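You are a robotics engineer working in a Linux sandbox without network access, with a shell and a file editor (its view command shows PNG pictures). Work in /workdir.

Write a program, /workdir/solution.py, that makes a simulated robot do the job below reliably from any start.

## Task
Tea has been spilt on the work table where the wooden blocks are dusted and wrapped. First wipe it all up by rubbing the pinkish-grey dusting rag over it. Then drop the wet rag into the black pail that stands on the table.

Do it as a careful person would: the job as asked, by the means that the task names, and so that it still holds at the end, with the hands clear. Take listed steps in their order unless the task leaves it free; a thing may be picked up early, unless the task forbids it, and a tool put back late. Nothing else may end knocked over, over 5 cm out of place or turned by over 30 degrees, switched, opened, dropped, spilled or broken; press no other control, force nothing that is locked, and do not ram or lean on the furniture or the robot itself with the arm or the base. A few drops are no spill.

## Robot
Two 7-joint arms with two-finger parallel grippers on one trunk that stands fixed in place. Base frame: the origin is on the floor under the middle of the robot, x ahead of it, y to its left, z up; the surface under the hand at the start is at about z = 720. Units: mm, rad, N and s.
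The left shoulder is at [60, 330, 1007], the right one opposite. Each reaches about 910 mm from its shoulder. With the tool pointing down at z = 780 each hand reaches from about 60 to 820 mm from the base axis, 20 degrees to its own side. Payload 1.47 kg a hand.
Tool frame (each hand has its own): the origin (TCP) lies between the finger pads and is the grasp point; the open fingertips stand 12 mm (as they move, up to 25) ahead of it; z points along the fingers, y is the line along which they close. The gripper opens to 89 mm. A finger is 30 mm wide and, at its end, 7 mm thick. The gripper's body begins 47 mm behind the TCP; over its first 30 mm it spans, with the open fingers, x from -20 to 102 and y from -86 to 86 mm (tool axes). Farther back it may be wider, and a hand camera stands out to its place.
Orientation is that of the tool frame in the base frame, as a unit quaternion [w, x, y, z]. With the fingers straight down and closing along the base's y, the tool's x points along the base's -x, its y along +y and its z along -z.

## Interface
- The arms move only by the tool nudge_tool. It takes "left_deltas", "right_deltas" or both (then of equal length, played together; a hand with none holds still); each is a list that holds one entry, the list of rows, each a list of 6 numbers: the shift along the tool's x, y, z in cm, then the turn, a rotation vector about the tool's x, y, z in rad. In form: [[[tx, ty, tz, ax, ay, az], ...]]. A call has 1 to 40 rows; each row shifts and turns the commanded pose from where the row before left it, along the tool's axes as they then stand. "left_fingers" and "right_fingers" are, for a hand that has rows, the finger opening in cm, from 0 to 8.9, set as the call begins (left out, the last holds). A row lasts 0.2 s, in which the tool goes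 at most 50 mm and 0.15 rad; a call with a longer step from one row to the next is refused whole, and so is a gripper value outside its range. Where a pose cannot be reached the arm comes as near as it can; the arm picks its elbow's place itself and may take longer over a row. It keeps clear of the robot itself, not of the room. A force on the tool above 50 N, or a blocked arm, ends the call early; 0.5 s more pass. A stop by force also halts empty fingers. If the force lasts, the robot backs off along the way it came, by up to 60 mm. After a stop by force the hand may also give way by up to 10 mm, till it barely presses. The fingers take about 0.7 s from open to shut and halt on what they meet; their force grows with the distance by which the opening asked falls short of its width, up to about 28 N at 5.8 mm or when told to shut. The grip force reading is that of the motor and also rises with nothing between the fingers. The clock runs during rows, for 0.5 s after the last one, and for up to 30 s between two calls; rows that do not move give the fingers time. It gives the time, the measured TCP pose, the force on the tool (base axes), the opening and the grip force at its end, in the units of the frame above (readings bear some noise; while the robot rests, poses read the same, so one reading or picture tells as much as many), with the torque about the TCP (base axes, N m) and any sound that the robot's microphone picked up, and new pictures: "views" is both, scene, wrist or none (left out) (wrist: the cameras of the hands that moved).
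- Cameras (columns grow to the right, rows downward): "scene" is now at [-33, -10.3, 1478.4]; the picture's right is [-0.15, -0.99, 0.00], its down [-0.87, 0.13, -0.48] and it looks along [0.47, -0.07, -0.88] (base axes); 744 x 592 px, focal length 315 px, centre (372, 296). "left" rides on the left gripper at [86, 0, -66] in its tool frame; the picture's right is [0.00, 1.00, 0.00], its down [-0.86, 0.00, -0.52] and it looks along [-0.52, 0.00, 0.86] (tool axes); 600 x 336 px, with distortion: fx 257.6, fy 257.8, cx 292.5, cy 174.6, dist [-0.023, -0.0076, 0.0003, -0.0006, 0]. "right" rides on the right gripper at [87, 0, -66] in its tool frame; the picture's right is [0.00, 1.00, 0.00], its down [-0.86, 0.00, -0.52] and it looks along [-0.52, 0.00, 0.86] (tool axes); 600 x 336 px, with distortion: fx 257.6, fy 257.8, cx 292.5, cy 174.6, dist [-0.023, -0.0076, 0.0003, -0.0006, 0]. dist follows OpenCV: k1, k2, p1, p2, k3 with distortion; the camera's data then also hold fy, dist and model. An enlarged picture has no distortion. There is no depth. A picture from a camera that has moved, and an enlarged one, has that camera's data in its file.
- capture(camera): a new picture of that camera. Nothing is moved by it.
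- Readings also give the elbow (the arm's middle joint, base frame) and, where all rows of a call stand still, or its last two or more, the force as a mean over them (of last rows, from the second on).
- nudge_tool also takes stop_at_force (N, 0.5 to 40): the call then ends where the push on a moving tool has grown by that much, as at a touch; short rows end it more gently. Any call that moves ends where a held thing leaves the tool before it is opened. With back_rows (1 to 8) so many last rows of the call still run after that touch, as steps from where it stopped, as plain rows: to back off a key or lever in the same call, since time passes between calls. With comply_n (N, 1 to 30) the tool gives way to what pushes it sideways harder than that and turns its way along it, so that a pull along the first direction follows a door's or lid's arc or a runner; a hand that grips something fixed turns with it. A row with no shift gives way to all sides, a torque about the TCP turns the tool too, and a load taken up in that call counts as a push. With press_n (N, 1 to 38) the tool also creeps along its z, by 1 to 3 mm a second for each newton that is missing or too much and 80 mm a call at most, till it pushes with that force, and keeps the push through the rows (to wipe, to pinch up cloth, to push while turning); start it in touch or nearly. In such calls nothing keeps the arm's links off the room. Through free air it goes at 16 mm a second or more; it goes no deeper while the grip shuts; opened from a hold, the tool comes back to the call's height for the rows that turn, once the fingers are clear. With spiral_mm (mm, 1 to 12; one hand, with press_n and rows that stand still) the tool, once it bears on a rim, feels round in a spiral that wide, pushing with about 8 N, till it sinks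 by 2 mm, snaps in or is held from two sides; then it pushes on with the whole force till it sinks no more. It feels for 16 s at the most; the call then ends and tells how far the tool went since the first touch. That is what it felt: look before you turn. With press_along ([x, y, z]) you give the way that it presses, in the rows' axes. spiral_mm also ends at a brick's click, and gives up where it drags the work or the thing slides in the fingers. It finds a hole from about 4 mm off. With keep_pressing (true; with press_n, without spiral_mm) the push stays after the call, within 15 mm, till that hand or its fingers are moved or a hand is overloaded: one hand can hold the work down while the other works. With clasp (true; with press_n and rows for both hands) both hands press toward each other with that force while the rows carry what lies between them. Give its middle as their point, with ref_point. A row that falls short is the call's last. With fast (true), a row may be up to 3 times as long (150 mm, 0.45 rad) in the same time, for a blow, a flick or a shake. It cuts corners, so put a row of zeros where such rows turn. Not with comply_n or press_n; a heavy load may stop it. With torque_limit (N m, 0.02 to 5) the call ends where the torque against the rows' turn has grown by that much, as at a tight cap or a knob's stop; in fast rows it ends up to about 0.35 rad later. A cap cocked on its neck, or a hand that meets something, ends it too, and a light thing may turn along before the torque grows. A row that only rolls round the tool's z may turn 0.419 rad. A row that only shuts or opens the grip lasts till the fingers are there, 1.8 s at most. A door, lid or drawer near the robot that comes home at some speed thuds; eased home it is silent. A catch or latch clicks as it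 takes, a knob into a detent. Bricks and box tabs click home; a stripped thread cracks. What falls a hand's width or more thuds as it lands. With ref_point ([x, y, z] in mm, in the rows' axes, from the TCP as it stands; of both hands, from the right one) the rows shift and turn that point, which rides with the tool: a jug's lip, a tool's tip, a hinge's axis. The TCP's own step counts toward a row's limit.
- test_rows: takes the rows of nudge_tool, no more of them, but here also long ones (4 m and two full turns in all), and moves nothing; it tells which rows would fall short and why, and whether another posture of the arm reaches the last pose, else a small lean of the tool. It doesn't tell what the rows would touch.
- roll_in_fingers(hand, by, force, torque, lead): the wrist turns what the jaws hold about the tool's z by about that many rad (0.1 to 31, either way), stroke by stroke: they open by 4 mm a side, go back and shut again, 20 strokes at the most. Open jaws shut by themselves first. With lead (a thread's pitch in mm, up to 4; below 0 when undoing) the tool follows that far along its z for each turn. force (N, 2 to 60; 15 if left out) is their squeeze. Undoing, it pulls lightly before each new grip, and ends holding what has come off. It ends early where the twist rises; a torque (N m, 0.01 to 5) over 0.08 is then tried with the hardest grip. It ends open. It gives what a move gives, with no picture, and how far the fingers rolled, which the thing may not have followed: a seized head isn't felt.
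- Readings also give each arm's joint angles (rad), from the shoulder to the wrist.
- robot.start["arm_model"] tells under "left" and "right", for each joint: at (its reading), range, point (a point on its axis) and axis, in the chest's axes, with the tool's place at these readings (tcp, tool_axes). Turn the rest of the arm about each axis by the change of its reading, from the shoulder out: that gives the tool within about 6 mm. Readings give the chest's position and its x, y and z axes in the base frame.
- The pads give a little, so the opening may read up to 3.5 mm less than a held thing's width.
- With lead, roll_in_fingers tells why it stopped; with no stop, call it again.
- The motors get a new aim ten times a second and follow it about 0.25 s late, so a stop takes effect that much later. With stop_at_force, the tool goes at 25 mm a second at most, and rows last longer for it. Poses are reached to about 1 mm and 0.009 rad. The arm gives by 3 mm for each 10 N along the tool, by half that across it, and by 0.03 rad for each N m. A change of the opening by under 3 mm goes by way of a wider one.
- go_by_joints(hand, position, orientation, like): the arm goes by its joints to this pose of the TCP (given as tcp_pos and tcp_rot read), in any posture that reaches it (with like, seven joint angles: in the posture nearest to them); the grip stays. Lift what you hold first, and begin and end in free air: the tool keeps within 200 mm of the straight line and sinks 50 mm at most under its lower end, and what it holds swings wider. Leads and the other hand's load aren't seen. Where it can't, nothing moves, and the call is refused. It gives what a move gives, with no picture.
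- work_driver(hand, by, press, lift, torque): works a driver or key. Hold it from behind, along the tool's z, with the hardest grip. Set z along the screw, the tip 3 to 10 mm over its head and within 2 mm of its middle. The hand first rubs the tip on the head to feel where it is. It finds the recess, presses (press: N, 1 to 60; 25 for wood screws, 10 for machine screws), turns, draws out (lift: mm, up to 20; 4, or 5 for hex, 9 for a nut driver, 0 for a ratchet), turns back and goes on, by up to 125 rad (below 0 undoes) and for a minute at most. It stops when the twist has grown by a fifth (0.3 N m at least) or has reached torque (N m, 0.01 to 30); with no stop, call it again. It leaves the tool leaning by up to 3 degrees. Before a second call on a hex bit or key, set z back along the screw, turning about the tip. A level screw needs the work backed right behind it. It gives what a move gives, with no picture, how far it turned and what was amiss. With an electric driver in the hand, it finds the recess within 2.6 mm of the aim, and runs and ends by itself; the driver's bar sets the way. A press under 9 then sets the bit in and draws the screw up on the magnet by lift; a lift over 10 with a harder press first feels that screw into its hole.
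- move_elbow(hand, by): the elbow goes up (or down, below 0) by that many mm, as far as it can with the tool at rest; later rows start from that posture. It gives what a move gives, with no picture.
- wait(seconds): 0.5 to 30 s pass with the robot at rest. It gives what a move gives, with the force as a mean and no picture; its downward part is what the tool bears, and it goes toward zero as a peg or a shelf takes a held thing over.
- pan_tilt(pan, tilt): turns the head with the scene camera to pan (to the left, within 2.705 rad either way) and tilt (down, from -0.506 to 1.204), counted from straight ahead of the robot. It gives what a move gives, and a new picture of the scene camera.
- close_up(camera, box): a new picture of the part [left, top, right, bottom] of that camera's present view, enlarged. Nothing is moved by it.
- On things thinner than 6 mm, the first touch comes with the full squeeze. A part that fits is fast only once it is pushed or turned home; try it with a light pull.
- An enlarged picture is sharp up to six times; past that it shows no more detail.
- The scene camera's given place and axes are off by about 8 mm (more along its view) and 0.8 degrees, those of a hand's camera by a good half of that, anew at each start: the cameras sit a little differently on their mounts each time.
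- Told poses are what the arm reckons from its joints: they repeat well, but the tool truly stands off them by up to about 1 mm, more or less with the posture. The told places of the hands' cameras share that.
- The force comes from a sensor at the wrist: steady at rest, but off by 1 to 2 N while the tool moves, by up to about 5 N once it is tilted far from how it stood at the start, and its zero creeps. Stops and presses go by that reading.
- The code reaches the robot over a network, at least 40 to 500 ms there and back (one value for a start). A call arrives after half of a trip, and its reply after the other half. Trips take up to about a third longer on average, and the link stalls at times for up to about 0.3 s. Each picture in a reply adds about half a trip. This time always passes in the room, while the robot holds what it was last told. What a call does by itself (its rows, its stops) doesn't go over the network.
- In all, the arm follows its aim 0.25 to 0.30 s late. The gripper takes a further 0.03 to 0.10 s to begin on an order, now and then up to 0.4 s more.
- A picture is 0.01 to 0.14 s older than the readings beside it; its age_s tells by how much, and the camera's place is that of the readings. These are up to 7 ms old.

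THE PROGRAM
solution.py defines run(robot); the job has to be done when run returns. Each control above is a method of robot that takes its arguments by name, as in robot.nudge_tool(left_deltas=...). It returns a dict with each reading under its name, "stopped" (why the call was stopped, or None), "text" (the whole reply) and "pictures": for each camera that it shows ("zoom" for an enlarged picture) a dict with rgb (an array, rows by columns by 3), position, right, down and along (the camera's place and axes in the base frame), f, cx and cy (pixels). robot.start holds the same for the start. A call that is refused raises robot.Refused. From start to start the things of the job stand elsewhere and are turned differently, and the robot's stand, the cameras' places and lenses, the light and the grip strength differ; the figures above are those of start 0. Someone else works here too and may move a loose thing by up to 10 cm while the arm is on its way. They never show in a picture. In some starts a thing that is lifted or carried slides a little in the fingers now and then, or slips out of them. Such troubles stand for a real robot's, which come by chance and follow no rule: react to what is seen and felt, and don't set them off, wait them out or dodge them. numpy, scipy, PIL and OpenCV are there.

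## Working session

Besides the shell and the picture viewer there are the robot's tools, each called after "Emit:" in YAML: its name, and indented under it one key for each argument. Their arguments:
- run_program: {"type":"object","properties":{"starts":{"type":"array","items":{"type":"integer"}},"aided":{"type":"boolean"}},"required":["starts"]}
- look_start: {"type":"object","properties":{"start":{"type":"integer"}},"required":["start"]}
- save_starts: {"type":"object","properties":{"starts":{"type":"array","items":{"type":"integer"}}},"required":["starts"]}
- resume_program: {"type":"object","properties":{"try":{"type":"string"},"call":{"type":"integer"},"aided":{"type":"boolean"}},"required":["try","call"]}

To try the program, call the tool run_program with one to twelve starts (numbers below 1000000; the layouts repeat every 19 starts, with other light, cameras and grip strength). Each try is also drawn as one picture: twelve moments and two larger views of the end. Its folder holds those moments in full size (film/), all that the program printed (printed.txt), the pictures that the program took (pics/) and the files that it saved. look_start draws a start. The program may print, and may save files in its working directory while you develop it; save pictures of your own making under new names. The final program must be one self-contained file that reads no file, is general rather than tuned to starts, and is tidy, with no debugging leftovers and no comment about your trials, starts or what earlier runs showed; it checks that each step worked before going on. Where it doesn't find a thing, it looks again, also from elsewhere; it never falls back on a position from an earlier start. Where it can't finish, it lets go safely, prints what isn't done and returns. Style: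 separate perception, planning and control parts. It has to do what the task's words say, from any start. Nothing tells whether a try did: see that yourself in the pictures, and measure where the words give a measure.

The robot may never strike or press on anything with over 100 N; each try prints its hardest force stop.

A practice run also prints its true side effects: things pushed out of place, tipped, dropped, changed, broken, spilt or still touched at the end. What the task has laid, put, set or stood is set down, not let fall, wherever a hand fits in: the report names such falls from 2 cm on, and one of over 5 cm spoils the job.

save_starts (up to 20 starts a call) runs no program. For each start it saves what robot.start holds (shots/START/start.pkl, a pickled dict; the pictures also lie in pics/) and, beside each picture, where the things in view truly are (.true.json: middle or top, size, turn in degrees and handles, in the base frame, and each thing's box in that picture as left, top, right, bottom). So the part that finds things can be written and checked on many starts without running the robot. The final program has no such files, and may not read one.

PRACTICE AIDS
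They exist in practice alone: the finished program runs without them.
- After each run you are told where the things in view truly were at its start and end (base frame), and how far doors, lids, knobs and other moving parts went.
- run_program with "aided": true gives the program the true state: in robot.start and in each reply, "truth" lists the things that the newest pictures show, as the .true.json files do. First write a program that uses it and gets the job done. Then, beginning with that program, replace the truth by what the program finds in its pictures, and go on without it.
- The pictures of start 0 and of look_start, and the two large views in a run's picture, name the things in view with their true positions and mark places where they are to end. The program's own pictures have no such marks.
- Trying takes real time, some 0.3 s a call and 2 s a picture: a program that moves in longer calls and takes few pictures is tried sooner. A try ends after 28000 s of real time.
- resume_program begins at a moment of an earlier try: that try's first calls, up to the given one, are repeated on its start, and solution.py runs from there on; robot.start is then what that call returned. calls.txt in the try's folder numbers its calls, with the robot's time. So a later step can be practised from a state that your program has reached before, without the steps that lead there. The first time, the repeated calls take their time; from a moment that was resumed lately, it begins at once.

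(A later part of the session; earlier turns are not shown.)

View /workdir/dev/o.png

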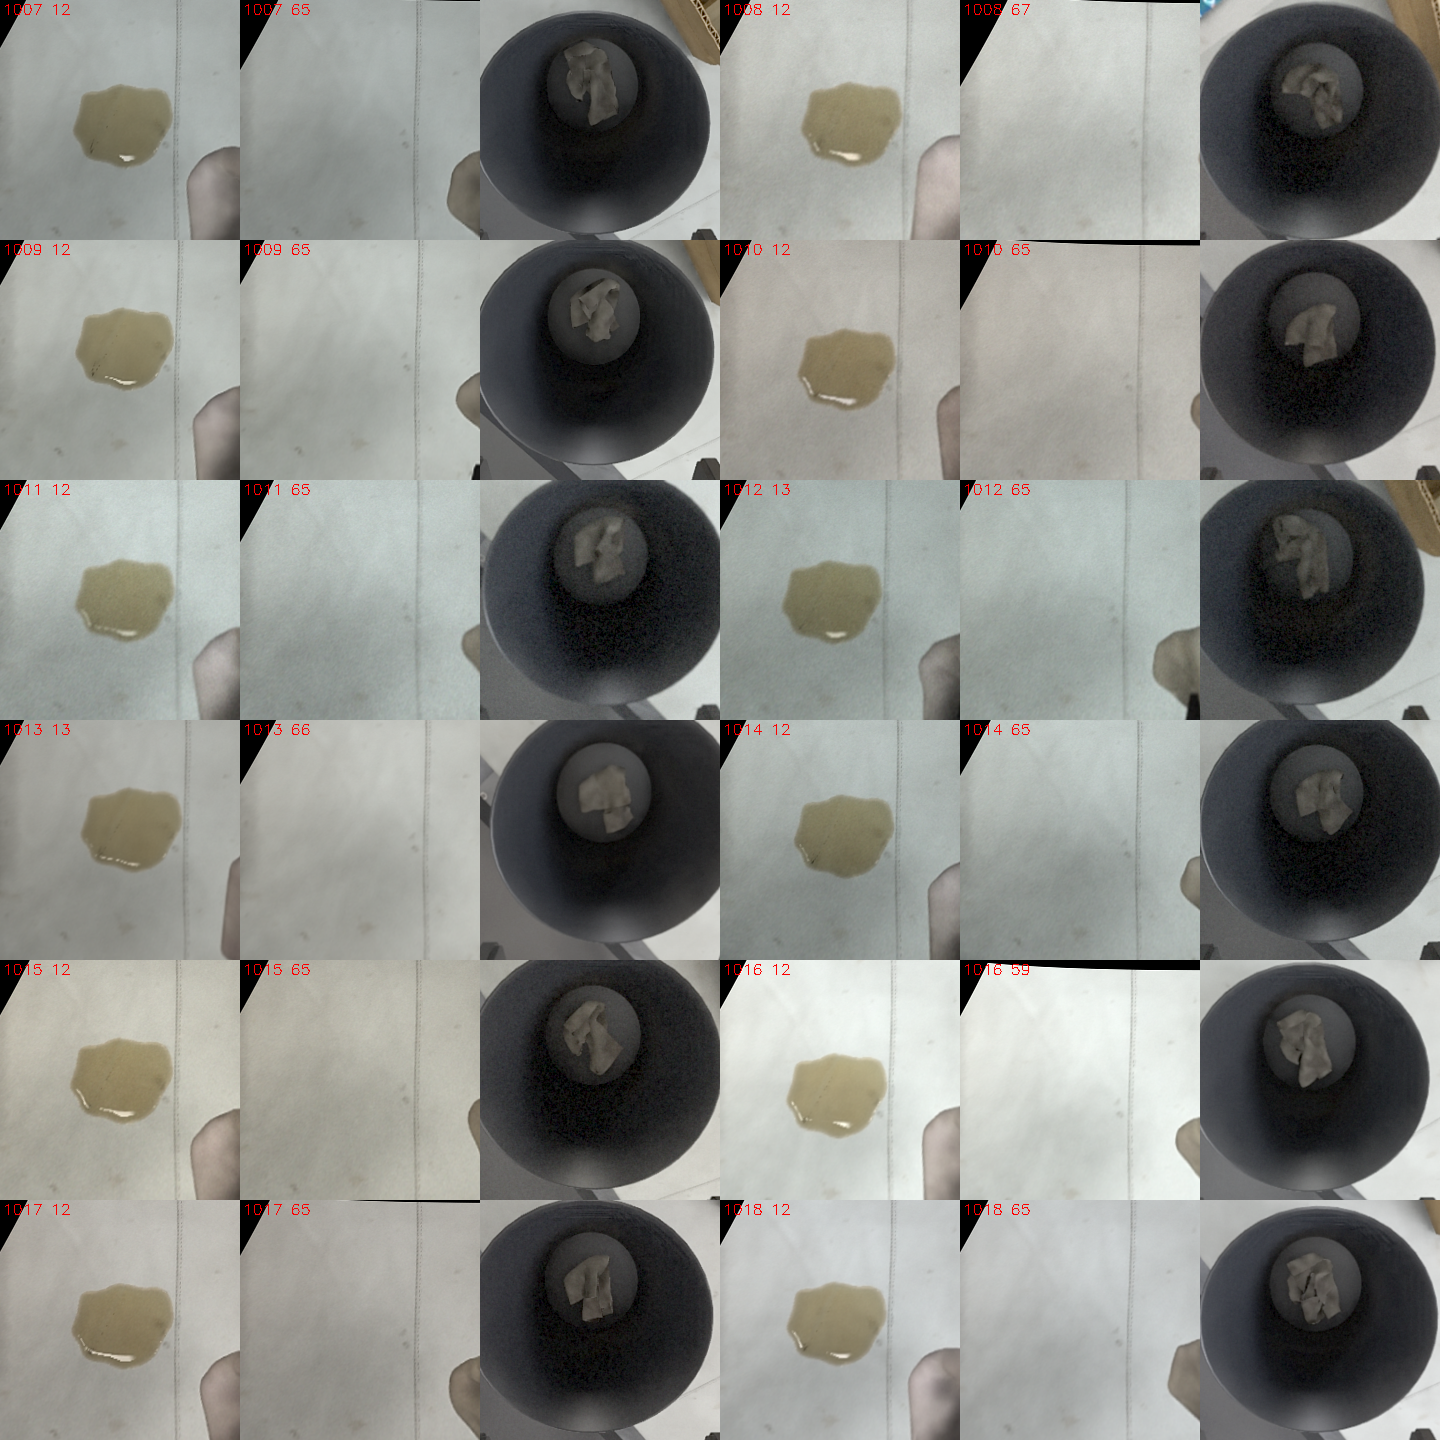

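View /workdir/dev/o2.png

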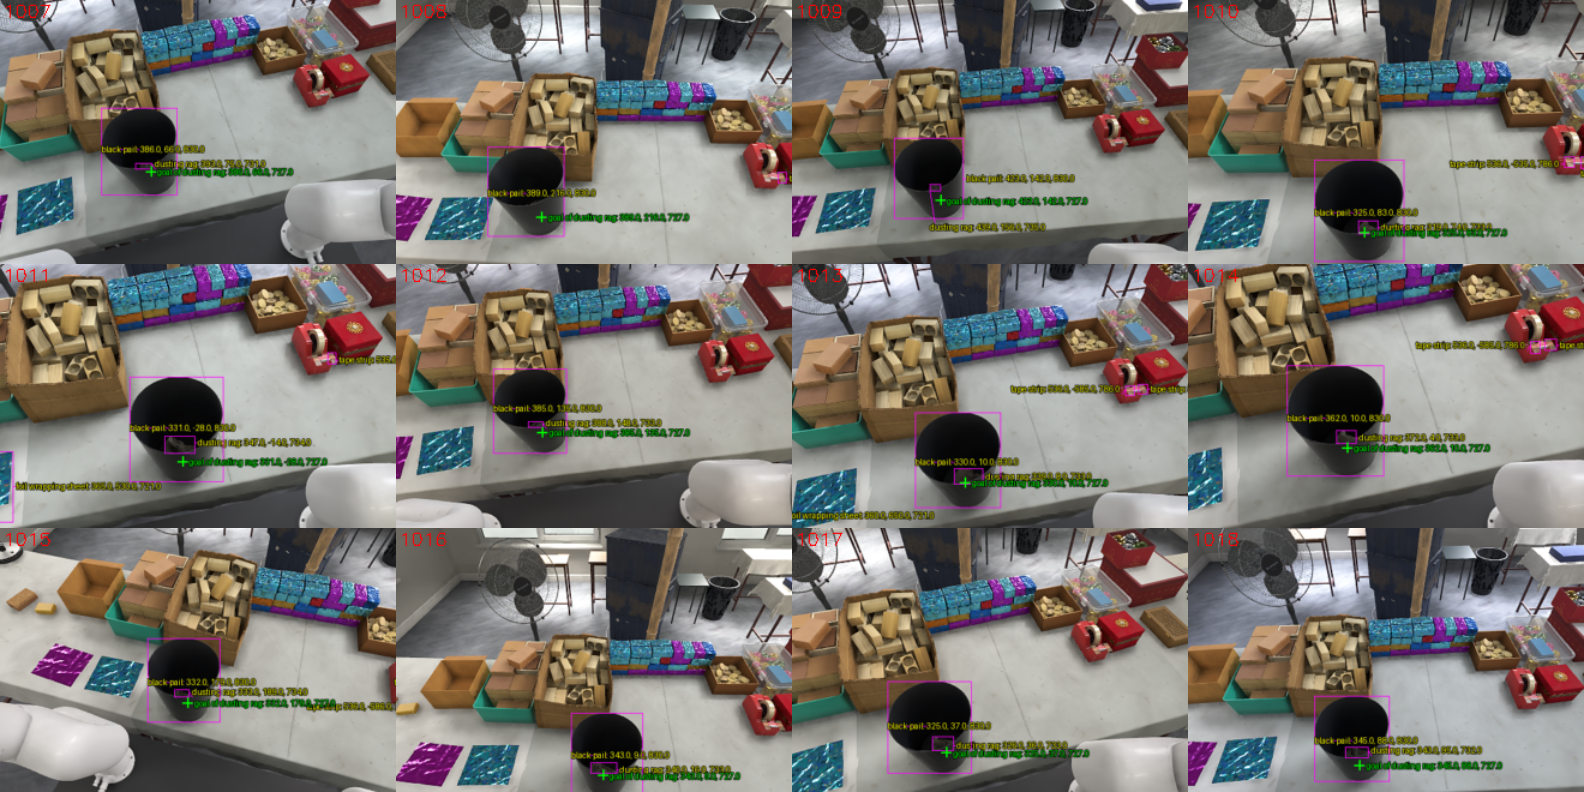

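```bash
cd /workdir && md5sum solution.py dev/main.py && wc -l solution.py && cat solution.py
```

```text
1582abb7bee746abf7c06fb0679abc96  solution.py
1582abb7bee746abf7c06fb0679abc96  dev/main.py
937 solution.py
"""Wipe up spilt tea with the dusting rag, then drop the rag into the black pail.

The rag is pinched from above and rubbed in small circles over the wet part of the table, pass
after pass, until the hand's camera sees no more tea. Then it is let go inside the pail's mouth.
Lengths are in mm, angles in rad and forces in N; places are in the base frame.
"""
from collections import namedtuple
from contextlib import suppress
from itertools import chain

import cv2
import numpy as np
from scipy import ndimage
from scipy.spatial.transform import Rotation

TABLE_Z = 720.0
RAG_HEIGHT = 10.0            # mean height of the lying rag's upper side
PAIL_HEIGHT = 220.0
PAIL_RIM_RADIUS = 98.0
PAIL_FOOT_RADIUS = 73.0
RIM_Z = TABLE_Z + PAIL_HEIGHT
CRUISE_Z = RIM_Z + 10        # the gripper's body passes over everything on the table
OVER_PAIL_Z = RIM_Z + 130    # the hanging rag passes over the pail too
NEAR_TABLE_Z = TABLE_Z + 65  # below this the tool only feels its way


class Failure(Exception):
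    """The job cannot be carried on."""


class RagLost(Failure):
    """The fingers no longer have a firm hold of the rag."""


# --------------------------------------------------------------------------------------------
# Perception: maps of the table's plane
# --------------------------------------------------------------------------------------------

CELL = 2.0
ORIGIN = np.array([100.0, -850.0])
SHAPE = (475, 850)
CELL_XY = ORIGIN + CELL * np.stack(np.indices(SHAPE), axis=-1)
DARK = -1.1                  # lightness, against the table's, below which colours say nothing

Rag = namedtuple("Rag", "centre mask")
Sighting = namedtuple("Sighting", "score centre")


def cell_of(xy):
    """Index of the map cells nearest to the given places."""
    index = np.rint((np.asarray(xy) - ORIGIN) / CELL).astype(int)
    index = np.clip(index, 0, np.array(SHAPE) - 1)
    return index[..., 0], index[..., 1]


def mask_of(xy):
    mask = np.zeros(SHAPE, bool)
    mask[cell_of(xy)] = True
    return mask


def area(mask):
    return np.count_nonzero(mask) * CELL ** 2


def middle(mask):
    return CELL_XY[mask].mean(axis=0)


def depth(mask):
    """How far each cell lies inside the mask."""
    cells = cv2.distanceTransform(mask.astype(np.uint8), cv2.DIST_L2, 5)
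    return CELL * np.minimum(cells, max(SHAPE))


def grow(mask, by):
    """The mask widened, or narrowed where `by` is negative."""
    return depth(~mask) <= by if by >= 0 else depth(mask) > -by


def patches(mask, least_area):
    """The connected parts of a mask that are large enough."""
    count, labels, stats, _ = cv2.connectedComponentsWithStats(mask.astype(np.uint8))
    return [labels == k for k in range(1, count)
            if stats[k, cv2.CC_STAT_AREA] * CELL ** 2 >= least_area]


def filled(mask):
    return ndimage.binary_fill_holes(mask)


def union(masks):
    return np.any([np.zeros(SHAPE, bool), *masks], axis=0)


def at_height(xy, z):
    xy = np.asarray(xy, float)
    return np.concatenate([xy, np.full(xy.shape[:-1] + (1,), z)], axis=-1)


def heading(angle):
    return np.stack([np.cos(angle), np.sin(angle)], axis=-1)


def project(picture, points):
    """Columns and rows of points in a picture, and whether they lie within it."""
    rays = points - np.asarray(picture["position"])
    along = np.maximum(rays @ picture["along"], 1e-3)
    x, y = rays @ picture["right"] / along, rays @ picture["down"] / along
    ahead = x * x + y * y < 3.0
    x, y = x * ahead, y * ahead
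    if picture.get("dist") is not None:
        k1, k2, p1, p2, k3 = picture["dist"]
        r2 = x * x + y * y
        gain = 1 + r2 * (k1 + r2 * (k2 + r2 * k3))
        x, y = (x * gain + 2 * p1 * x * y + p2 * (r2 + 2 * x * x),
                y * gain + 2 * p2 * x * y + p1 * (r2 + 2 * y * y))
    column = picture["cx"] + picture["f"] * x
    row = picture["cy"] + picture.get("fy", picture["f"]) * y
    height, width = picture["rgb"].shape[:2]
    return column, row, ahead & (column > 2) & (column < width - 3) & (row > 2) & (row < height - 3)


def tones(logs):
    """Lightness, redness and yellowness from the logarithms of red, green and blue."""
    red, green, blue = np.moveaxis(logs, -1, 0)
    return np.dstack([logs.mean(axis=2), red - green, green - blue])


def tones_against_table(picture):
    """The picture's tones less those of the table, its large bright, even and pale surface."""
    smooth = cv2.GaussianBlur(picture["rgb"].astype(np.float32), (0, 0), 1.0)
    logs, burnt_out = np.log(smooth + 4), smooth > 251
    tone = tones(logs)
    light = tone[..., 0]
    even = cv2.morphologyEx(light, cv2.MORPH_GRADIENT, np.ones((5, 5), np.uint8)) < 0.08
    pale = even & (np.abs(tone[..., 1:]).max(axis=2) < 0.24) & ~burnt_out.any(axis=2)
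    if not pale.any():
        pale = np.ones_like(pale)
    logs -= np.median(logs[pale & (light > np.percentile(light[pale], 95) - 0.25)], axis=0)
    return tones(np.where(burnt_out, logs.max(axis=2, keepdims=True), logs))


def tones_at(picture, xy, z):
    """The smoothed tones at those of the given places that lie within the picture."""
    column, row, inside = project(picture, at_height(xy, z))
    tone = cv2.GaussianBlur(tones_against_table(picture), (0, 0), 1.5)
    return tone[row[inside].astype(int), column[inside].astype(int)]


def rag_coloured(tone):
    """Pinkish grey when dry, beige when wet."""
    light, red, yellow = np.moveaxis(tone, -1, 0)
    return (light > DARK) & (red > 0.04) & (red < 0.17) & (yellow > -0.02) & (yellow < 1.55 * red)


def tea_coloured(tone):
    """Yellowish brown, from a puddle to a faint film or a lamp's glare on it."""
    light, red, yellow = np.moveaxis(tone, -1, 0)
    return ((light > -0.9) & (red > 0.01) & (red < 0.14)
            & (yellow > 0.05) & (yellow < 0.34) & (yellow > red))


def warm_coloured(tone):
    """Cloth or tea: a soaked rag may take on the colour of either."""
    return rag_coloured(tone) | tea_coloured(tone)


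def held_cloth(picture, fingertips):
    """The pixels of a hand's picture that show cloth hanging from its shut fingers."""
    cloth = warm_coloured(tones_against_table(picture)).astype(np.uint8)
    cloth = cv2.morphologyEx(cloth, cv2.MORPH_OPEN, np.ones((5, 5), np.uint8))
    _, labels = cv2.connectedComponents(cloth)
    column, row, _ = project(picture, fingertips)
    rows, columns = np.indices(labels.shape)
    at_fingers = np.hypot(columns - column, np.minimum(rows - row, 0)) < 70
    touching = np.unique(labels[at_fingers])
    return np.isin(labels, touching[touching > 0])


def rag_lies_at(picture, rag):
    """Whether a picture shows cloth on most of what it sees of the rag's known place."""
    tone = tones_at(picture, CELL_XY[rag.mask], TABLE_Z + RAG_HEIGHT)
    return area(warm_coloured(tone)) > 0.6 * area(tone[:, 0] > DARK)


class TableView:
    """One picture of a hand's camera, laid onto the table's plane and sorted by colour."""

    def __init__(self, picture, covered=None):
        self.camera = np.asarray(picture["position"], float)
        column, row, inside = project(picture, at_height(CELL_XY, TABLE_Z))

        def lay_flat(image):
            return cv2.remap(image.astype(np.float32), column.astype(np.float32),
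                             row.astype(np.float32), cv2.INTER_LINEAR)

        tone = tones_against_table(picture)
        hidden = tone[..., 0] < DARK
        if covered is not None:
            hidden |= ndimage.binary_dilation(covered, iterations=8)
        self.tone = lay_flat(tone)
        self.seen = inside & (lay_flat(hidden) < 0.5)
        light, red, yellow = np.moveaxis(self.tone, -1, 0)
        plain = (light > -0.7) & (np.abs(red) < 0.05) & (np.abs(yellow) < 0.06)
        vivid = (np.abs(red - 0.03) > 0.14) | (np.abs(yellow - 0.11) > 0.23)
        self.table = union(patches(self.seen & plain, 4000))
        self.things = union(patches(inside & vivid & (light > -1.4), 300))
        self.tea = self.seen & tea_coloured(self.tone) & ~grow(self.things, 12)

    def border(self, patch):
        return grow(patch, 16) & ~grow(patch, 6) & self.seen

    def share_around(self, patch, surroundings):
        """The share of a patch's visible border that lies in the given surroundings."""
        border = self.border(patch)
        return area(border & surroundings) / max(area(border), 1.0)

    def find_spill(self):
        """The largest tea-coloured patch on the bare table and those near it, or None."""
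        cloth = rag_coloured(self.tone)
        found = [patch for patch in patches(filled(grow(grow(self.tea, -3), 3)), 150)
                 if area(patch & self.tea & ~cloth) > 0.3 * area(patch)
                 and self.share_around(patch, self.table) > 0.5
                 and self.share_around(patch, self.table | cloth) > 0.9]
        if area(union(found)) < 500:
            return None
        near = grow(max(found, key=area), 150)
        return union(patch for patch in found if (patch & near).any())

    def rag_likeness(self, patch):
        """How well a patch passes for the rag lying on the table or in the tea; 0 for not."""
        light, red, _ = np.median(self.tone[patch], axis=0)
        if area(patch) > 30000 or depth(patch).max() < 10 or red < 0.055 or light > 0.05:
            return 0.0
        bare = self.border(patch) & self.table
        if area(bare) > 500 and red < np.median(self.tone[bare][:, 1]) + 0.04:
            return 0.0
        share = self.share_around(patch, self.table | self.tea)
        return area(patch) * max(0.0, share - 0.6)

    def find_rag(self):
        """The rag-coloured patch that passes best for the rag, or None."""
        cloth = self.seen & rag_coloured(self.tone) & ~grow(self.things, 6)
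        found = patches(grow(grow(grow(cloth, -3), 9), -6), 1000)
        scores = [self.rag_likeness(patch) for patch in found]
        if max(scores, default=0.0) == 0.0:
            return None
        best = filled(found[np.argmax(scores)])
        parallax = RAG_HEIGHT / (self.camera[2] - TABLE_Z) * (self.camera[:2] - middle(best))
        return Rag(middle(best) + parallax, mask_of(CELL_XY[best] + parallax))


class TableMap:
    """What is known of the table: where nothing stands, and where it is wet."""

    def __init__(self):
        self.free = np.zeros(SHAPE, bool)
        self.wet = np.zeros(SHAPE, bool)
        self.ever_wet = np.zeros(SHAPE, bool)
        self.suspect = np.zeros(SHAPE, bool)     # where tea may have got to
        self.unchecked = np.zeros(SHAPE, bool)   # suspect, and not seen since

    def suspect_near(self, mask, within=70):
        near = grow(mask, within)
        self.suspect |= near
        self.unchecked |= near & self.free

    def add_free(self, view, rag=None):
        flat = view.table | (warm_coloured(view.tone) & view.seen & ~view.things & self.suspect)
        if rag is not None:
            flat = flat | grow(rag.mask, 10)
        self.free = np.where(grow(view.seen, -6), flat, self.free | flat)

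    def add_wet(self, view):
        tea = union(patches(view.tea & self.suspect, 12))
        self.wet = np.where(view.seen, tea, self.wet)
        self.ever_wet |= self.wet
        self.unchecked &= ~view.seen

    def clearance(self, pail):
        """Each cell's distance from whatever stands on the table; negative within it."""
        blocked = grow(grow(~self.free, -8), 8)
        blocked = union(patches(blocked, 1000))
        blocked |= np.linalg.norm(CELL_XY - pail, axis=-1) < PAIL_RIM_RADIUS + 10
        return depth(~blocked) - depth(blocked)


def pail_outline_scores(picture, tone, centres):
    """How well the picture shows a dark pail's outline for each of the given places."""
    camera = np.asarray(picture["position"], float)
    scale = (camera[2] - TABLE_Z) / (camera[2] - RIM_Z)
    normals = heading(np.linspace(0, 2 * np.pi, 40, endpoint=False))
    foot = centres[:, None] + PAIL_FOOT_RADIUS * normals
    mouth = camera[:2] + scale * (centres[:, None] - camera[:2])
    rim = mouth + scale * PAIL_RIM_RADIUS * normals
    outline = np.where((((rim - foot) * normals).sum(axis=-1) > 0)[..., None], rim, foot)
    black = ((tone[..., 0] < -0.65) & (np.abs(tone[..., 1:]).max(axis=2) < 0.18)
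             | (tone[..., 0] < -1.7))

    def sample(xy):
        column, row, inside = project(picture, at_height(xy, TABLE_Z))
        return black[(row * inside).astype(int), (column * inside).astype(int)] & inside, inside

    score = 0.0
    for margin in (5, 12, 22):
        within, _ = sample(outline - margin * normals)
        without, visible = sample(outline + margin * normals)
        edges = (within & ~without & visible).sum(axis=1)
        score += edges / np.maximum(visible.sum(axis=1), 0.7 * len(normals)) / 3
    hollow, visible = sample((mouth + 2 * rim) / 3)
    return score * np.minimum(1.0, 1.6 * hollow.sum(axis=1) / np.maximum(visible.sum(axis=1), 1))


def find_pail(picture):
    """The place at which a pail best fits a picture taken from well above its rim."""
    tone = tones_against_table(picture)
    steps = np.arange(-20.0, 21.0, 2.0)
    offsets = np.stack(np.meshgrid(steps, steps), axis=-1).reshape(-1, 2)
    centres = CELL_XY[::7, ::7].reshape(-1, 2)
    centres = centres[np.argmax(pail_outline_scores(picture, tone, centres))] + offsets
    scores = pail_outline_scores(picture, tone, centres)
    return Sighting(scores.max(), centres[scores > scores.max() - 0.04].mean(axis=0))


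class PailTracker:
    """Follows the pail's middle. The nearer hand cameras tell how far the head's is off."""

    def __init__(self):
        self.centre = None
        self.head_error = None

    def believes(self, sighting):
        """Near the pail's last place, less of its outline will do."""
        near = self.centre is not None and np.linalg.norm(sighting.centre - self.centre) < 140
        return sighting.score > (0.44 if near else 0.55)

    def update(self, pictures):
        """Takes in pictures by camera name, and tells whether they show the pail."""
        found = {name: find_pail(picture) for name, picture in pictures.items()
                 if picture["position"][2] > RIM_Z + 150}
        found = {name: sighting for name, sighting in found.items() if self.believes(sighting)}
        if not found:
            return False
        best = max(found.values(), key=lambda sighting: sighting.score)
        centres = {name: sighting.centre for name, sighting in found.items()
                   if np.linalg.norm(sighting.centre - best.centre) < 40}
        by_head = centres.pop("scene", None)
        if centres:
            self.centre = np.mean(list(centres.values()), axis=0)
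            if by_head is not None and self.head_error is None:
                self.head_error = by_head - self.centre
        else:
            self.centre = by_head if self.head_error is None else by_head - self.head_error
        return True
< truncated lines 360-599 >
...(rows), MOST_ROWS):
            if views and first + MOST_ROWS >= len(rows):
                options["views"] = views
            options[f"{self.side}_deltas"] = [rows[first:first + MOST_ROWS]]
            self.reply = self.robot.nudge_tool(**options)
            if self.holding and self.reading("gripper_width") < LEAST_WAD:
                raise RagLost("the fingers have shut on next to nothing")
            if "blocked" in (self.reply["stopped"] or ""):
                raise Failure(f"the {self.side} arm is blocked")
            if self.reply["stopped"]:
                return False
        return True

    def move(self, stops, **options):
        """Moves through free air and comes to rest."""
        rows = self.rows_through(stops, CARRY_STEP if self.holding else LONGEST_STEP)
        if self.play(rows + [STILL], **options):
            return
        why = f"the {self.side} arm was stopped: {self.reply['stopped']}"
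        raise Failure(why) if "force" in why else RagLost(why)

    def travel(self, goal, yaw, pail, **options):
        self.keep_elbow_up()
        up, over, down = plan_route(self.place, goal, pail)
        self.move([(up, self.yaw), (over, yaw), (down, yaw)], **options)

    def is_at(self, xy, tolerance):
        return np.linalg.norm(self.place[:2] - xy) < tolerance

    def park(self):
        """Moves the hand to its own side, high above the table and out of the other's way."""
        aside = np.array([300.0, 600 * self.outward, max(self.place[2], OVER_PAIL_Z + 80)])
        yaw = self.yaw + self.reach.bearing(aside) - self.reach.bearing(self.place)
        self.move([(at_height(self.place[:2], aside[2]), self.yaw), (aside, yaw)])

    def unfold(self):
        """Takes up the posture that reaches farthest to all sides: elbow up, camera ahead."""
        ready = at_height(self.reach.shoulder[:2] + [500.0, 0.0], OVER_PAIL_Z + 30)
        orientation = np.roll(self.reach.attitude(ready, 0.0).as_quat(), 1)
        try:
            self.reply = self.robot.go_by_joints(hand=self.side, position=ready.tolist(),
                                                 orientation=orientation.tolist(), like=ELBOW_UP)
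        except self.robot.Refused:
            self.travel(ready, 0.0, None)

    def keep_elbow_up(self):
        """Lifts the elbow where it has crept out to the side."""
        across = heading(self.reach.bearing(self.place) + np.pi / 2)
        if abs((self.reading("elbow") - self.reach.shoulder)[:2] @ across) > 100:
            with suppress(self.robot.Refused):
                self.reply = self.robot.move_elbow(hand=self.side, by=100)

    def rise_to(self, z):
        self.move([(at_height(self.place[:2], max(self.place[2], z)), self.yaw)])

    def feel_down(self, xy, z):
        """Sinks slowly toward a place and tells whether the tool touched anything."""
        rows = self.rows_through([(at_height(xy, z), self.yaw)], 4.0)
        return not self.play(rows, stop_at_force=4)

    def press(self, rows, force, **options):
        downward = self.rotation.inv().apply([0.0, 0.0, -1.0]).tolist()
        return self.play(rows, press_n=force, press_along=downward, **options)

    def pinch(self):
        """Shuts the fingers while they bear lightly on the table; tells whether they hold cloth."""
        self.press([STILL] * 6, 4, opening=0.0)
        self.holding = self.reading("gripper_width") >= LEAST_WAD
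        return self.holding

    def rub(self, path, force):
        """Follows a path on the table with a steady push, until its end or a stop."""
        yaw = self.yaw
        for part in np.array_split(path, len(path) // MOST_ROWS + 1):
            stops = [(at_height(xy, self.place[2]), yaw) for xy in part]
            if not self.press(self.rows_through(stops, 20.0), force):
                return

    def release(self, opening=WIDE_OPEN):
        self.holding = False
        self.play([STILL] * 5, opening=opening)

    def picture(self):
        """The hand camera's picture from the last move, or else a new one."""
        pictures = self.reply.get("pictures") or {}
        if self.side not in pictures:
            pictures = self.robot.capture(camera=self.side)["pictures"]
        return pictures[self.side]


# --------------------------------------------------------------------------------------------
# The job
# --------------------------------------------------------------------------------------------

PINCH_OPENINGS = (52, 52, 66, 66, 80, 80)   # a wider pinch gathers more cloth
RUB_FORCE = 7
SOAKING_INSETS = (38, 28, 18)    # the first passes stay within the puddle so as not to spread it
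SOAKING_ROWS = 140
MOST_PASSES = 18
MOST_PICKS = 8
SEARCH_PLACES = ((700, 300), (650, 50), (600, 520), (480, 0))    # ahead, and to the arm's side
INSPECTION_OFFSETS = ((50, 200), (0, 40), (110, 170))


class Job:
    def __init__(self, robot):
        self.robot = robot
        self.arms = {side: Arm(robot, side) for side in ("right", "left")}
        self.arm = self.arms["right"]
        self.map = TableMap()
        self.tracker = PailTracker()
        self.spill = self.rag = None
        self.passes = 0
        self.polished = self.table_dry = self.rag_in_pail = False

    @property
    def pail(self):
        return self.tracker.centre

    def do(self):
        self.survey()
        for _ in range(MOST_PICKS):
            try:
                self.pick_rag()
                self.wipe()
                self.lower_into_pail()
                self.arm.release()
            except RagLost as reason:
                print(f"The rag slipped: {reason}.")
                self.lay_down_rag()
            self.check_pail()
            if self.rag_in_pail:
                return
        raise Failure("the rag cannot be kept in the fingers")

    # Finding things

    def survey(self):
        """Finds the tea and the pail, chooses the hand and moves the other one aside."""
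        pictures = self.robot.start["pictures"]
        self.tracker.update(pictures)
        views = [TableView(pictures[side]) for side in self.arms]
        spills = [spill for spill in (view.find_spill() for view in views) if spill is not None]
        if spills and middle(max(spills, key=area))[1] > 0:
            self.arm = self.arms["left"]
            views.reverse()
        for arm in self.arms.values():
            if arm is not self.arm:
                arm.park()
        self.arm.unfold()
        for view in chain(views, self.search_views()):
            self.spill = view.find_spill()
            if self.spill is not None:
                self.rag = view.find_rag()
                self.map.wet = self.spill
                self.map.suspect_near(self.spill)
                self.map.add_free(view, self.rag)
                self.locate_pail()
                return
        raise Failure("no tea is to be seen")

    def search_views(self):
        """Views of the table from high places all around."""
        for x, y in SEARCH_PLACES:
            yield self.look_from(np.array([x, y * self.arm.outward, OVER_PAIL_Z + 60]))

    def look_from(self, place, views="wrist"):
        arm = self.arm
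        arm.travel(place, arm.yaws_at(place, 0.0)[0], self.pail, views=views)
        picture = arm.picture()
        return TableView(picture, held_cloth(picture, arm.fingertips) if arm.holding else None)

    def locate_pail(self):
        """Looks for the pail with the head, and then with the hand from several places."""
        if self.tracker.update(self.robot.capture(camera="scene")["pictures"]):
            return
        for pan in (0.6, -0.6, 0.0):
            if self.tracker.update(self.robot.pan_tilt(pan=pan, tilt=1.0)["pictures"]):
                return
        for _ in self.search_views():
            if self.tracker.update(self.arm.reply["pictures"]):
                return
        raise Failure("the pail is not to be seen")

    def locate_rag(self):
        """Looks at the rag from close above, searching for it where it is not at its last place."""
        search = self.search_views()
        for _ in range(2 * len(SEARCH_PLACES)):
            if self.rag is None:
                self.rag = next(filter(None, (view.find_rag() for view in search)), None)
            if self.rag is None:
                break
            expected = self.rag.centre
            view = self.look_from(plan_look(expected + [50.0, 0.0], CRUISE_Z, self.arm.reach))
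            self.rag = view.find_rag()
            self.map.add_free(view, self.rag)
            if self.rag is not None and np.linalg.norm(self.rag.centre - expected) < 60:
                return
        raise Failure("the rag is not to be seen")

    # Picking the rag up

    def pick_rag(self):
        for opening in PINCH_OPENINGS:
            self.locate_rag()
            if self.passes or (self.rag.mask & self.spill).any():
                self.map.suspect_near(self.rag.mask, 30)
            if self.touch_rag(opening) and self.arm.pinch():
                return
            self.arm.rise_to(NEAR_TABLE_Z - 20)
            self.arm.release(opening)
        raise Failure("the rag cannot be pinched")

    def touch_rag(self, opening):
        """Sets the open fingers on the rag; tells whether it still lies where it was seen."""
        arm = self.arm
        xy, yaw, room = plan_pinch(self.rag, self.map.clearance(self.pail),
                                   arm.yaws_at(self.rag.centre), arm.reach)
        above = NEAR_TABLE_Z + 25 if room > 0 else CRUISE_Z - 50
        arm.travel(at_height(xy, above), yaw, self.pail, opening=opening, views="wrist")
        return (arm.is_at(xy, 15) and rag_lies_at(arm.picture(), self.rag)
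                and arm.feel_down(xy, TABLE_Z - 10) and arm.place[2] < NEAR_TABLE_Z
                and rag_lies_at(arm.picture(), self.rag))

    def lay_down_rag(self):
        """Opens the hand; cloth that still hangs from it is first lowered onto the table."""
        arm = self.arm
        arm.holding = False
        hanging = np.count_nonzero(held_cloth(arm.picture(), arm.fingertips)) > 1000
        if hanging and not arm.is_at(self.pail, 35) and arm.place[2] > NEAR_TABLE_Z:
            xy, yaw, _ = plan_pinch(self.rag, self.map.clearance(self.pail),
                                    arm.yaws_at(self.rag.centre), arm.reach)
            with suppress(RagLost):
                arm.travel(at_height(xy, CRUISE_Z - 50), yaw, self.pail)
                arm.feel_down(xy, NEAR_TABLE_Z - 25)
        arm.release(PINCH_OPENINGS[0])
        self.rag = Rag(arm.place[:2], grow(mask_of(arm.place[:2]), 20))

    # Wiping

    def wipe(self):
        """Rubs and looks in turn until the table is dry, with one last pass over all of it."""
        while True:
            self.inspect()
            if not self.table_dry and not self.passes:
                self.spill = filled(grow(grow(self.map.wet, 6), -6))
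            if not self.table_dry and self.passes < len(SOAKING_INSETS):
                inner = depth(self.spill)
                self.rub_over(inner >= min(SOAKING_INSETS[self.passes], inner.max()), SOAKING_ROWS)
            elif not self.table_dry and self.passes < MOST_PASSES:
                self.rub_over(self.map.wet)
            elif not self.polished:
                self.rub_over(self.spill | grow(self.map.ever_wet, -RUB_RADIUS))
                self.polished = True
            else:
                return

    def inspect(self):
        """Looks past the held rag at every place that may be wet."""
        self.map.unchecked |= self.map.wet | self.spill
        for ahead, aside in INSPECTION_OFFSETS:
            xy = middle(self.map.unchecked) + [ahead, aside * self.arm.outward]
            view = self.look_from(plan_look(xy, CRUISE_Z + 20, self.arm.reach), views="both")
            self.tracker.update(self.arm.reply["pictures"])
            self.map.add_free(view)
            self.map.add_wet(view)
            if area(self.map.unchecked) < 400:
                break
        self.table_dry = not self.map.wet.any()

    def rub_over(self, region, least_rows=0):
        arm = self.arm
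        yaw, path = plan_rub(region, self.map.clearance(self.pail), arm.yaws_at(middle(region)),
                             sense=(-1) ** self.passes)
        while len(path) < least_rows:
            path = np.concatenate([path, path[::-1]])[:least_rows]
        arm.travel(at_height(path[0], NEAR_TABLE_Z), yaw, self.pail)
        self.map.suspect_near(mask_of(path))
        if not (arm.is_at(path[0], 20) and arm.feel_down(path[0], TABLE_Z - 10)):
            raise Failure("the rag does not get down to the tea")
        self.passes += 1
        arm.rub(path, RUB_FORCE)

    # Dropping the rag

    def hover_over_pail(self):
        """Goes above the pail, again and again until new pictures show it right below."""
        arm = self.arm
        for _ in range(4):
            above = at_height(self.pail, OVER_PAIL_Z)
            yaw = arm.yaws_at(above, arm.reach.bearing(above))[0]
            arm.travel(above, yaw, self.pail, views="both")
            if not self.tracker.update(arm.reply["pictures"]):
                self.locate_pail()
            if arm.is_at(self.pail, 25):
                return
        raise Failure("the hand does not get above the pail")

    def lower_into_pail(self):
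        """Sinks the fingers into the pail's mouth, with the gripper's body above the rim."""
        arm = self.arm
        for _ in range(3):
            self.hover_over_pail()
            low = RIM_Z - 20 + 115 * np.sin(arm.reach.lean(at_height(self.pail, RIM_Z)))
            arm.move([(at_height(self.pail, low + 65), arm.yaw)])
            touched = arm.feel_down(self.pail, low)
            self.tracker.update(self.robot.capture(camera="scene")["pictures"])
            if not touched and arm.is_at(self.pail, 35):
                return
        raise Failure("the hand does not get into the pail's mouth")

    def check_pail(self):
        """Looks into the pail if the rag left the hand near it."""
        if self.arm.is_at(self.pail, PAIL_RIM_RADIUS + 120):
            self.rag = None
            self.hover_over_pail()
            self.rag_in_pail = cloth_in_pail(self.arm.picture(), self.pail) > 800

    # Ending

    def withdraw(self):
        """Leaves the hand open, empty and high above the table."""
        if self.arm.holding:
            self.lay_down_rag()
        self.arm.park()

    def report(self):
        undone = [text for done, text in ((self.table_dry, "the tea is not all wiped up"),
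                                          (self.rag_in_pail, "the rag is not in the pail"))
                  if not done]
        if undone:
            return f"Not done: {' and '.join(undone)}."
        return "Done: the tea is wiped up and the rag is in the pail."


def run(robot):
    job = Job(robot)
    for step in (job.do, job.withdraw):
        try:
            step()
        except (Failure, robot.Refused) as reason:
            print(f"Stopped: {reason}.")
    print(job.report())
```

Emit:
run_program:
  starts: [1019,1020,1021,1022,1023,1024,1025,1026,1027,1028,1029,1030]

```text
start 1019: the program ran to its end; ended at 253 s after 51 calls; force stops 0; side effects: none; picture: runs/016_start1019/film.png
truly, at the start (base frame, mm): dusting rag middle [724.0, -294.0, 727.0], its own corners [[694.0, -341.0, 730.0], [671.0, -331.0, 722.0], [714.0, -273.0, 731.0], [701.0, -249.0, 721.0]], 32% lying open; black pail middle [415.0, 159.0, 830.0], turned -100.0 degrees
truly, at the end (base frame, mm): dusting rag middle [413.0, 162.0, 733.0], its own corners [[409.0, 111.0, 734.0], [393.0, 110.0, 724.0], [406.0, 181.0, 744.0], [382.0, 163.0, 730.0]], 24% lying open; black pail middle [415.0, 159.0, 830.0], turned -100.0 degrees
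truly, parts that move: tape roll turns from 0 (shut) to 360 (open) degrees: 0 at the start, 0 to 0 on the way, 0 at the end; near storage box clip turns from 0 (shut) to 70 (open) degrees: 0 at the start, 0 to 0 on the way, 0 at the end
Done: the tea is wiped up and the rag is in the pail.

start 1020: the program ran to its end; ended at 259 s after 52 calls; force stops 0; side effects: none; picture: runs/016_start1020/film.png
truly, at the start (base frame, mm): dusting rag middle [674.0, -344.0, 727.0], its own corners [[644.0, -391.0, 730.0], [621.0, -380.0, 722.0], [664.0, -323.0, 731.0], [651.0, -299.0, 721.0]], 32% lying open; black pail middle [351.0, -112.0, 830.0], turned -129.0 degrees
truly, at the end (base frame, mm): dusting rag middle [342.0, -92.0, 732.0], its own corners [[309.0, -135.0, 735.0], [308.0, -144.0, 726.0], [341.0, -67.0, 744.0], [308.0, -77.0, 737.0]], 27% lying open; black pail middle [351.0, -112.0, 830.0], turned -129.0 degrees; tape strip middle [536.0, -585.0, 786.0], turned -91.0 degrees; tape strip middle [536.0, -636.0, 786.0], turned -91.0 degrees
truly, parts that move: tape roll turns from 0 (shut) to 360 (open) degrees: 0 at the start, 0 to 0 on the way, 0 at the end; near storage box clip turns from 0 (shut) to 70 (open) degrees: 0 at the start, 0 to 0 on the way, 0 at the end
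Done: the tea is wiped up and the rag is in the pail.

start 1021: the program ran to its end; ended at 228 s after 46 calls; force stops 0; side effects: none; picture: runs/016_start1021/film.png
truly, at the start (base frame, mm): dusting rag middle [724.0, -294.0, 727.0], its own corners [[694.0, -341.0, 730.0], [671.0, -331.0, 722.0], [714.0, -273.0, 731.0], [701.0, -249.0, 721.0]], 32% lying open; black pail middle [443.0, 55.0, 830.0], turned -2.0 degrees
truly, at the end (base frame, mm): dusting rag middle [448.0, 76.0, 732.0], its own corners [[454.0, 19.0, 732.0], [430.0, 27.0, 725.0], [432.0, 103.0, 738.0], [410.0, 69.0, 728.0]], 25% lying open; black pail middle [443.0, 55.0, 830.0], turned -2.0 degrees
truly, parts that move: tape roll turns from 0 (shut) to 360 (open) degrees: 0 at the start, 0 to 0 on the way, 0 at the end
Done: the tea is wiped up and the rag is in the pail.

start 1022: the program ran to its end; ended at 263 s after 50 calls; force stops 0; side effects: none; picture: runs/016_start1022/film.png
truly, at the start (base frame, mm): dusting rag middle [674.0, -294.0, 727.0], its own corners [[644.0, -341.0, 730.0], [621.0, -331.0, 722.0], [664.0, -273.0, 731.0], [651.0, -249.0, 721.0]], 32% lying open; black pail middle [357.0, 108.0, 830.0], turned 17.0 degrees
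truly, at the end (base frame, mm): dusting rag middle [358.0, 107.0, 732.0], its own corners [[378.0, 53.0, 725.0], [348.0, 58.0, 724.0], [345.0, 99.0, 732.0], [318.0, 116.0, 727.0]], 23% lying open; black pail middle [357.0, 108.0, 830.0], turned 17.0 degrees; tape strip middle [535.0, -586.0, 786.0], turned -91.0 degrees; tape strip middle [536.0, -535.0, 786.0], turned -91.0 degrees
truly, parts that move: tape roll turns from 0 (shut) to 360 (open) degrees: 0 at the start, 0 to 0 on the way, 0 at the end
Done: the tea is wiped up and the rag is in the pail.

start 1023: the program ran to its end; ended at 260 s after 52 calls; force stops 0; side effects: none; picture: runs/016_start1023/film.png
truly, at the start (base frame, mm): dusting rag middle [724.0, -344.0, 727.0], its own corners [[694.0, -391.0, 730.0], [671.0, -380.0, 722.0], [714.0, -323.0, 731.0], [701.0, -299.0, 721.0]], 32% lying open; black pail middle [370.0, -121.0, 830.0], turned -43.0 degrees
truly, at the end (base frame, mm): dusting rag middle [376.0, -110.0, 733.0], its own corners [[358.0, -158.0, 724.0], [347.0, -149.0, 724.0], [362.0, -101.0, 740.0], [343.0, -100.0, 726.0]], 22% lying open; black pail middle [370.0, -121.0, 830.0], turned -43.0 degrees
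truly, parts that move: tape roll turns from 0 (shut) to 360 (open) degrees: 0 at the start, 0 to 0 on the way, 0 at the end
Done: the tea is wiped up and the rag is in the pail.

start 1024: the program ran to its end; ended at 262 s after 50 calls; force stops 0; side effects: none; picture: runs/016_start1024/film.png
truly, at the start (base frame, mm): dusting rag middle [674.0, -294.0, 727.0], its own corners [[644.0, -341.0, 730.0], [621.0, -331.0, 722.0], [664.0, -273.0, 731.0], [651.0, -249.0, 721.0]], 32% lying open; black pail middle [319.0, 35.0, 830.0], turned 172.0 degrees; wooden holder block middle [584.0, 85.0, 741.0], turned 0.0 degrees
truly, at the end (base frame, mm): dusting rag middle [329.0, 46.0, 732.0], its own corners [[325.0, -16.0, 724.0], [306.0, -3.0, 724.0], [316.0, 74.0, 738.0], [295.0, 46.0, 732.0]], 26% lying open; black pail middle [319.0, 35.0, 830.0], turned 172.0 degrees; tape strip middle [536.0, -535.0, 786.0], turned -91.0 degrees
truly, parts that move: tape roll turns from 0 (shut) to 360 (open) degrees: 0 at the start, 0 to 0 on the way, 0 at the end
Done: the tea is wiped up and the rag is in the pail.

start 1025: the program ran to its end; ended at 257 s after 52 calls; force stops 0; side effects: none; picture: runs/016_start1025/film.png
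truly, at the start (base frame, mm): dusting rag middle [674.0, -244.0, 727.0], its own corners [[644.0, -291.0, 730.0], [621.0, -281.0, 722.0], [664.0, -223.0, 731.0], [651.0, -199.0, 721.0]], 32% lying open; black pail middle [352.0, 99.0, 830.0], turned -86.0 degrees
truly, at the end (base frame, mm): dusting rag middle [359.0, 112.0, 733.0], its own corners [[368.0, 48.0, 736.0], [346.0, 49.0, 726.0], [351.0, 169.0, 736.0], [321.0, 138.0, 744.0]], 30% lying open; black pail middle [352.0, 99.0, 830.0], turned -86.0 degrees; tape strip middle [535.0, -536.0, 786.0], turned -91.0 degrees; tape strip middle [536.0, -485.0, 786.0], turned -91.0 degrees
truly, parts that move: tape roll turns from 0 (shut) to 360 (open) degrees: 0 at the start, 0 to 0 on the way, 0 at the end; near storage box clip turns from 0 (shut) to 70 (open) degrees: 0 at the start, 0 to 0 on the way, 0 at the end; gift box lid turns from 0 (shut) to 100 (open) degrees: -0 at the start, -0 to -0 on the way, -0 at the end
Done: the tea is wiped up and the rag is in the pail.

start 1026: the program ran to its end; ended at 255 s after 51 calls; force stops 0; side effects: none; picture: runs/016_start1026/film.png
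truly, at the start (base frame, mm): dusting rag middle [674.0, -344.0, 727.0], its own corners [[644.0, -391.0, 730.0], [621.0, -381.0, 722.0], [664.0, -323.0, 731.0], [651.0, -299.0, 721.0]], 32% lying open; black pail middle [386.0, 66.0, 830.0], turned 176.0 degrees
truly, at the end (base frame, mm): dusting rag middle [382.0, 45.0, 733.0], its own corners [[413.0, 0.0, 731.0], [359.0, -2.0, 743.0], [370.0, 48.0, 728.0], [340.0, 59.0, 730.0]], 23% lying open; black pail middle [386.0, 66.0, 830.0], turned 176.0 degrees; tape strip middle [536.0, -585.0, 786.0], turned -91.0 degrees; tape strip middle [535.0, -636.0, 786.0], turned -91.0 degrees
truly, parts that move: tape roll turns from 0 (shut) to 360 (open) degrees: 0 at the start, 0 to 0 on the way, 0 at the end
Done: the tea is wiped up and the rag is in the pail.

start 1027: the program ran to its end; ended at 254 s after 51 calls; force stops 0; side effects: none; picture: runs/016_start1027/film.png
truly, at the start (base frame, mm): dusting rag middle [674.0, -294.0, 727.0], its own corners [[644.0, -341.0, 730.0], [621.0, -330.0, 722.0], [664.0, -273.0, 731.0], [651.0, -249.0, 721.0]], 32% lying open; black pail middle [389.0, 216.0, 830.0], turned -7.0 degrees
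truly, at the end (base frame, mm): dusting rag middle [398.0, 228.0, 731.0], its own corners [[415.0, 182.0, 734.0], [386.0, 171.0, 724.0], [385.0, 253.0, 741.0], [374.0, 215.0, 736.0]], 25% lying open; black pail middle [389.0, 216.0, 830.0], turned -7.0 degrees; tape strip middle [536.0, -586.0, 786.0], turned -91.0 degrees; tape strip middle [536.0, -535.0, 786.0], turned -91.0 degrees
truly, parts that move: tape roll turns from 0 (shut) to 360 (open) degrees: 0 at the start, 0 to 0 on the way, 0 at the end; near storage box clip turns from 0 (shut) to 70 (open) degrees: 0 at the start, 0 to 0 on the way, 0 at the end
Done: the tea is wiped up and the rag is in the pail.

start 1028: the program ran to its end; ended at 258 s after 51 calls; force stops 0; side effects: none; picture: runs/016_start1028/film.png
truly, at the start (base frame, mm): dusting rag middle [724.0, -294.0, 727.0], its own corners [[694.0, -341.0, 730.0], [671.0, -331.0, 722.0], [714.0, -273.0, 731.0], [701.0, -249.0, 721.0]], 32% lying open; black pail middle [423.0, 142.0, 830.0], turned 98.0 degrees
truly, at the end (base frame, mm): dusting rag middle [435.0, 152.0, 732.0], its own corners [[442.0, 107.0, 730.0], [412.0, 96.0, 724.0], [426.0, 178.0, 742.0], [398.0, 148.0, 733.0]], 26% lying open; black pail middle [423.0, 142.0, 830.0], turned 98.0 degrees
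truly, parts that move: tape roll turns from 0 (shut) to 360 (open) degrees: 0 at the start, 0 to 0 on the way, 0 at the end
Done: the tea is wiped up and the rag is in the pail.

start 1029: the program ran to its end; ended at 265 s after 51 calls; force stops 0; side effects: none; picture: runs/016_start1029/film.png
truly, at the start (base frame, mm): dusting rag middle [674.0, -294.0, 727.0], its own corners [[644.0, -341.0, 730.0], [621.0, -331.0, 722.0], [664.0, -273.0, 731.0], [651.0, -249.0, 721.0]], 32% lying open; black pail middle [325.0, 83.0, 830.0], turned -21.0 degrees
truly, at the end (base frame, mm): dusting rag middle [334.0, 104.0, 732.0], its own corners [[356.0, 53.0, 732.0], [332.0, 46.0, 724.0], [307.0, 124.0, 737.0], [304.0, 81.0, 731.0]], 27% lying open; black pail middle [325.0, 83.0, 830.0], turned -21.0 degrees; tape strip middle [535.0, -586.0, 786.0], turned -91.0 degrees; tape strip middle [536.0, -535.0, 786.0], turned -91.0 degrees
truly, parts that move: tape roll turns from 0 (shut) to 360 (open) degrees: 0 at the start, 0 to 0 on the way, 0 at the end
Done: the tea is wiped up and the rag is in the pail.

start 1030: the program ran to its end; ended at 257 s after 51 calls; force stops 0; side effects: none; picture: runs/016_start1030/film.png
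truly, at the start (base frame, mm): dusting rag middle [674.0, -244.0, 727.0], its own corners [[644.0, -291.0, 730.0], [621.0, -281.0, 722.0], [664.0, -223.0, 731.0], [651.0, -199.0, 721.0]], 32% lying open; black pail middle [331.0, -28.0, 830.0], turned 128.0 degrees
truly, at the end (base frame, mm): dusting rag middle [335.0, -21.0, 734.0], its own corners [[322.0, -92.0, 731.0], [348.0, -53.0, 724.0], [307.0, -1.0, 738.0], [293.0, -24.0, 729.0]], 24% lying open; black pail middle [331.0, -28.0, 830.0], turned 128.0 degrees; tape strip middle [535.0, -536.0, 786.0], turned -91.0 degrees; tape strip middle [536.0, -485.0, 786.0], turned -91.0 degrees
truly, parts that move: tape roll turns from 0 (shut) to 360 (open) degrees: 0 at the start, 0 to 0 on the way, 0 at the end; near storage box clip turns from 0 (shut) to 70 (open) degrees: 0 at the start, 0 to 0 on the way, 0 at the end; gift box lid turns from 0 (shut) to 100 (open) degrees: -0 at the start, -0 to -0 on the way, -0 at the end
Done: the tea is wiped up and the rag is in the pail.
```

```bash
cd /workdir/dev && cat ver.py && python ver.py 016 && python -c "
from PIL import Image
for f in ('o.png','o2.png'): print(f, Image.open(f).size)"
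```

```text
import sys,glob,os
from main import *;from geo import loadpic,ortho;from mont import mont
ims=[];ends=[]
for d in sorted(glob.glob(f'/workdir/runs/{sys.argv[1]}_*')):
    fs=sorted(glob.glob(d+'/pics/*_right.png'));sp=middle(TableView(loadpic(fs[0])).find_spill())
    ins=[f for f in fs[1:] if os.path.exists(f.replace('right','scene')) and loadpic(f)['position'][2]<1075]
    n=lambda f:int(os.path.basename(f)[:3])
    k=len(ins)-1
    while n(ins[k])-n(ins[k-1])==1: k-=1
    for f in (ins[0],ins[k]):
        im=ortho(loadpic(f),sp[0]-150,sp[0]+150,sp[1]-150,sp[1]+150,1.25)[:240,:240].copy();cv2.putText(im,d.split('start')[1]+' '+str(n(f)),(2,14),0,.5,(255,0,0));ims.append(im)
    im=loadpic(fs[-1])['rgb'][:240,180:420];ims.append((255*(im/255.)**.6).astype('u1'))
    e=cv2.imread(d+'/film.png')[650:870,150:480,::-1].copy();cv2.putText(e,d.split('start')[1],(2,14),0,.5,(255,0,0));ends.append(cv2.resize(e,None,fx=1.2,fy=1.2))
mont(ims,6,'o.png');mont(ends,4,'o2.png')
o.png (1440, 1440)
o2.png (1584, 792)
```

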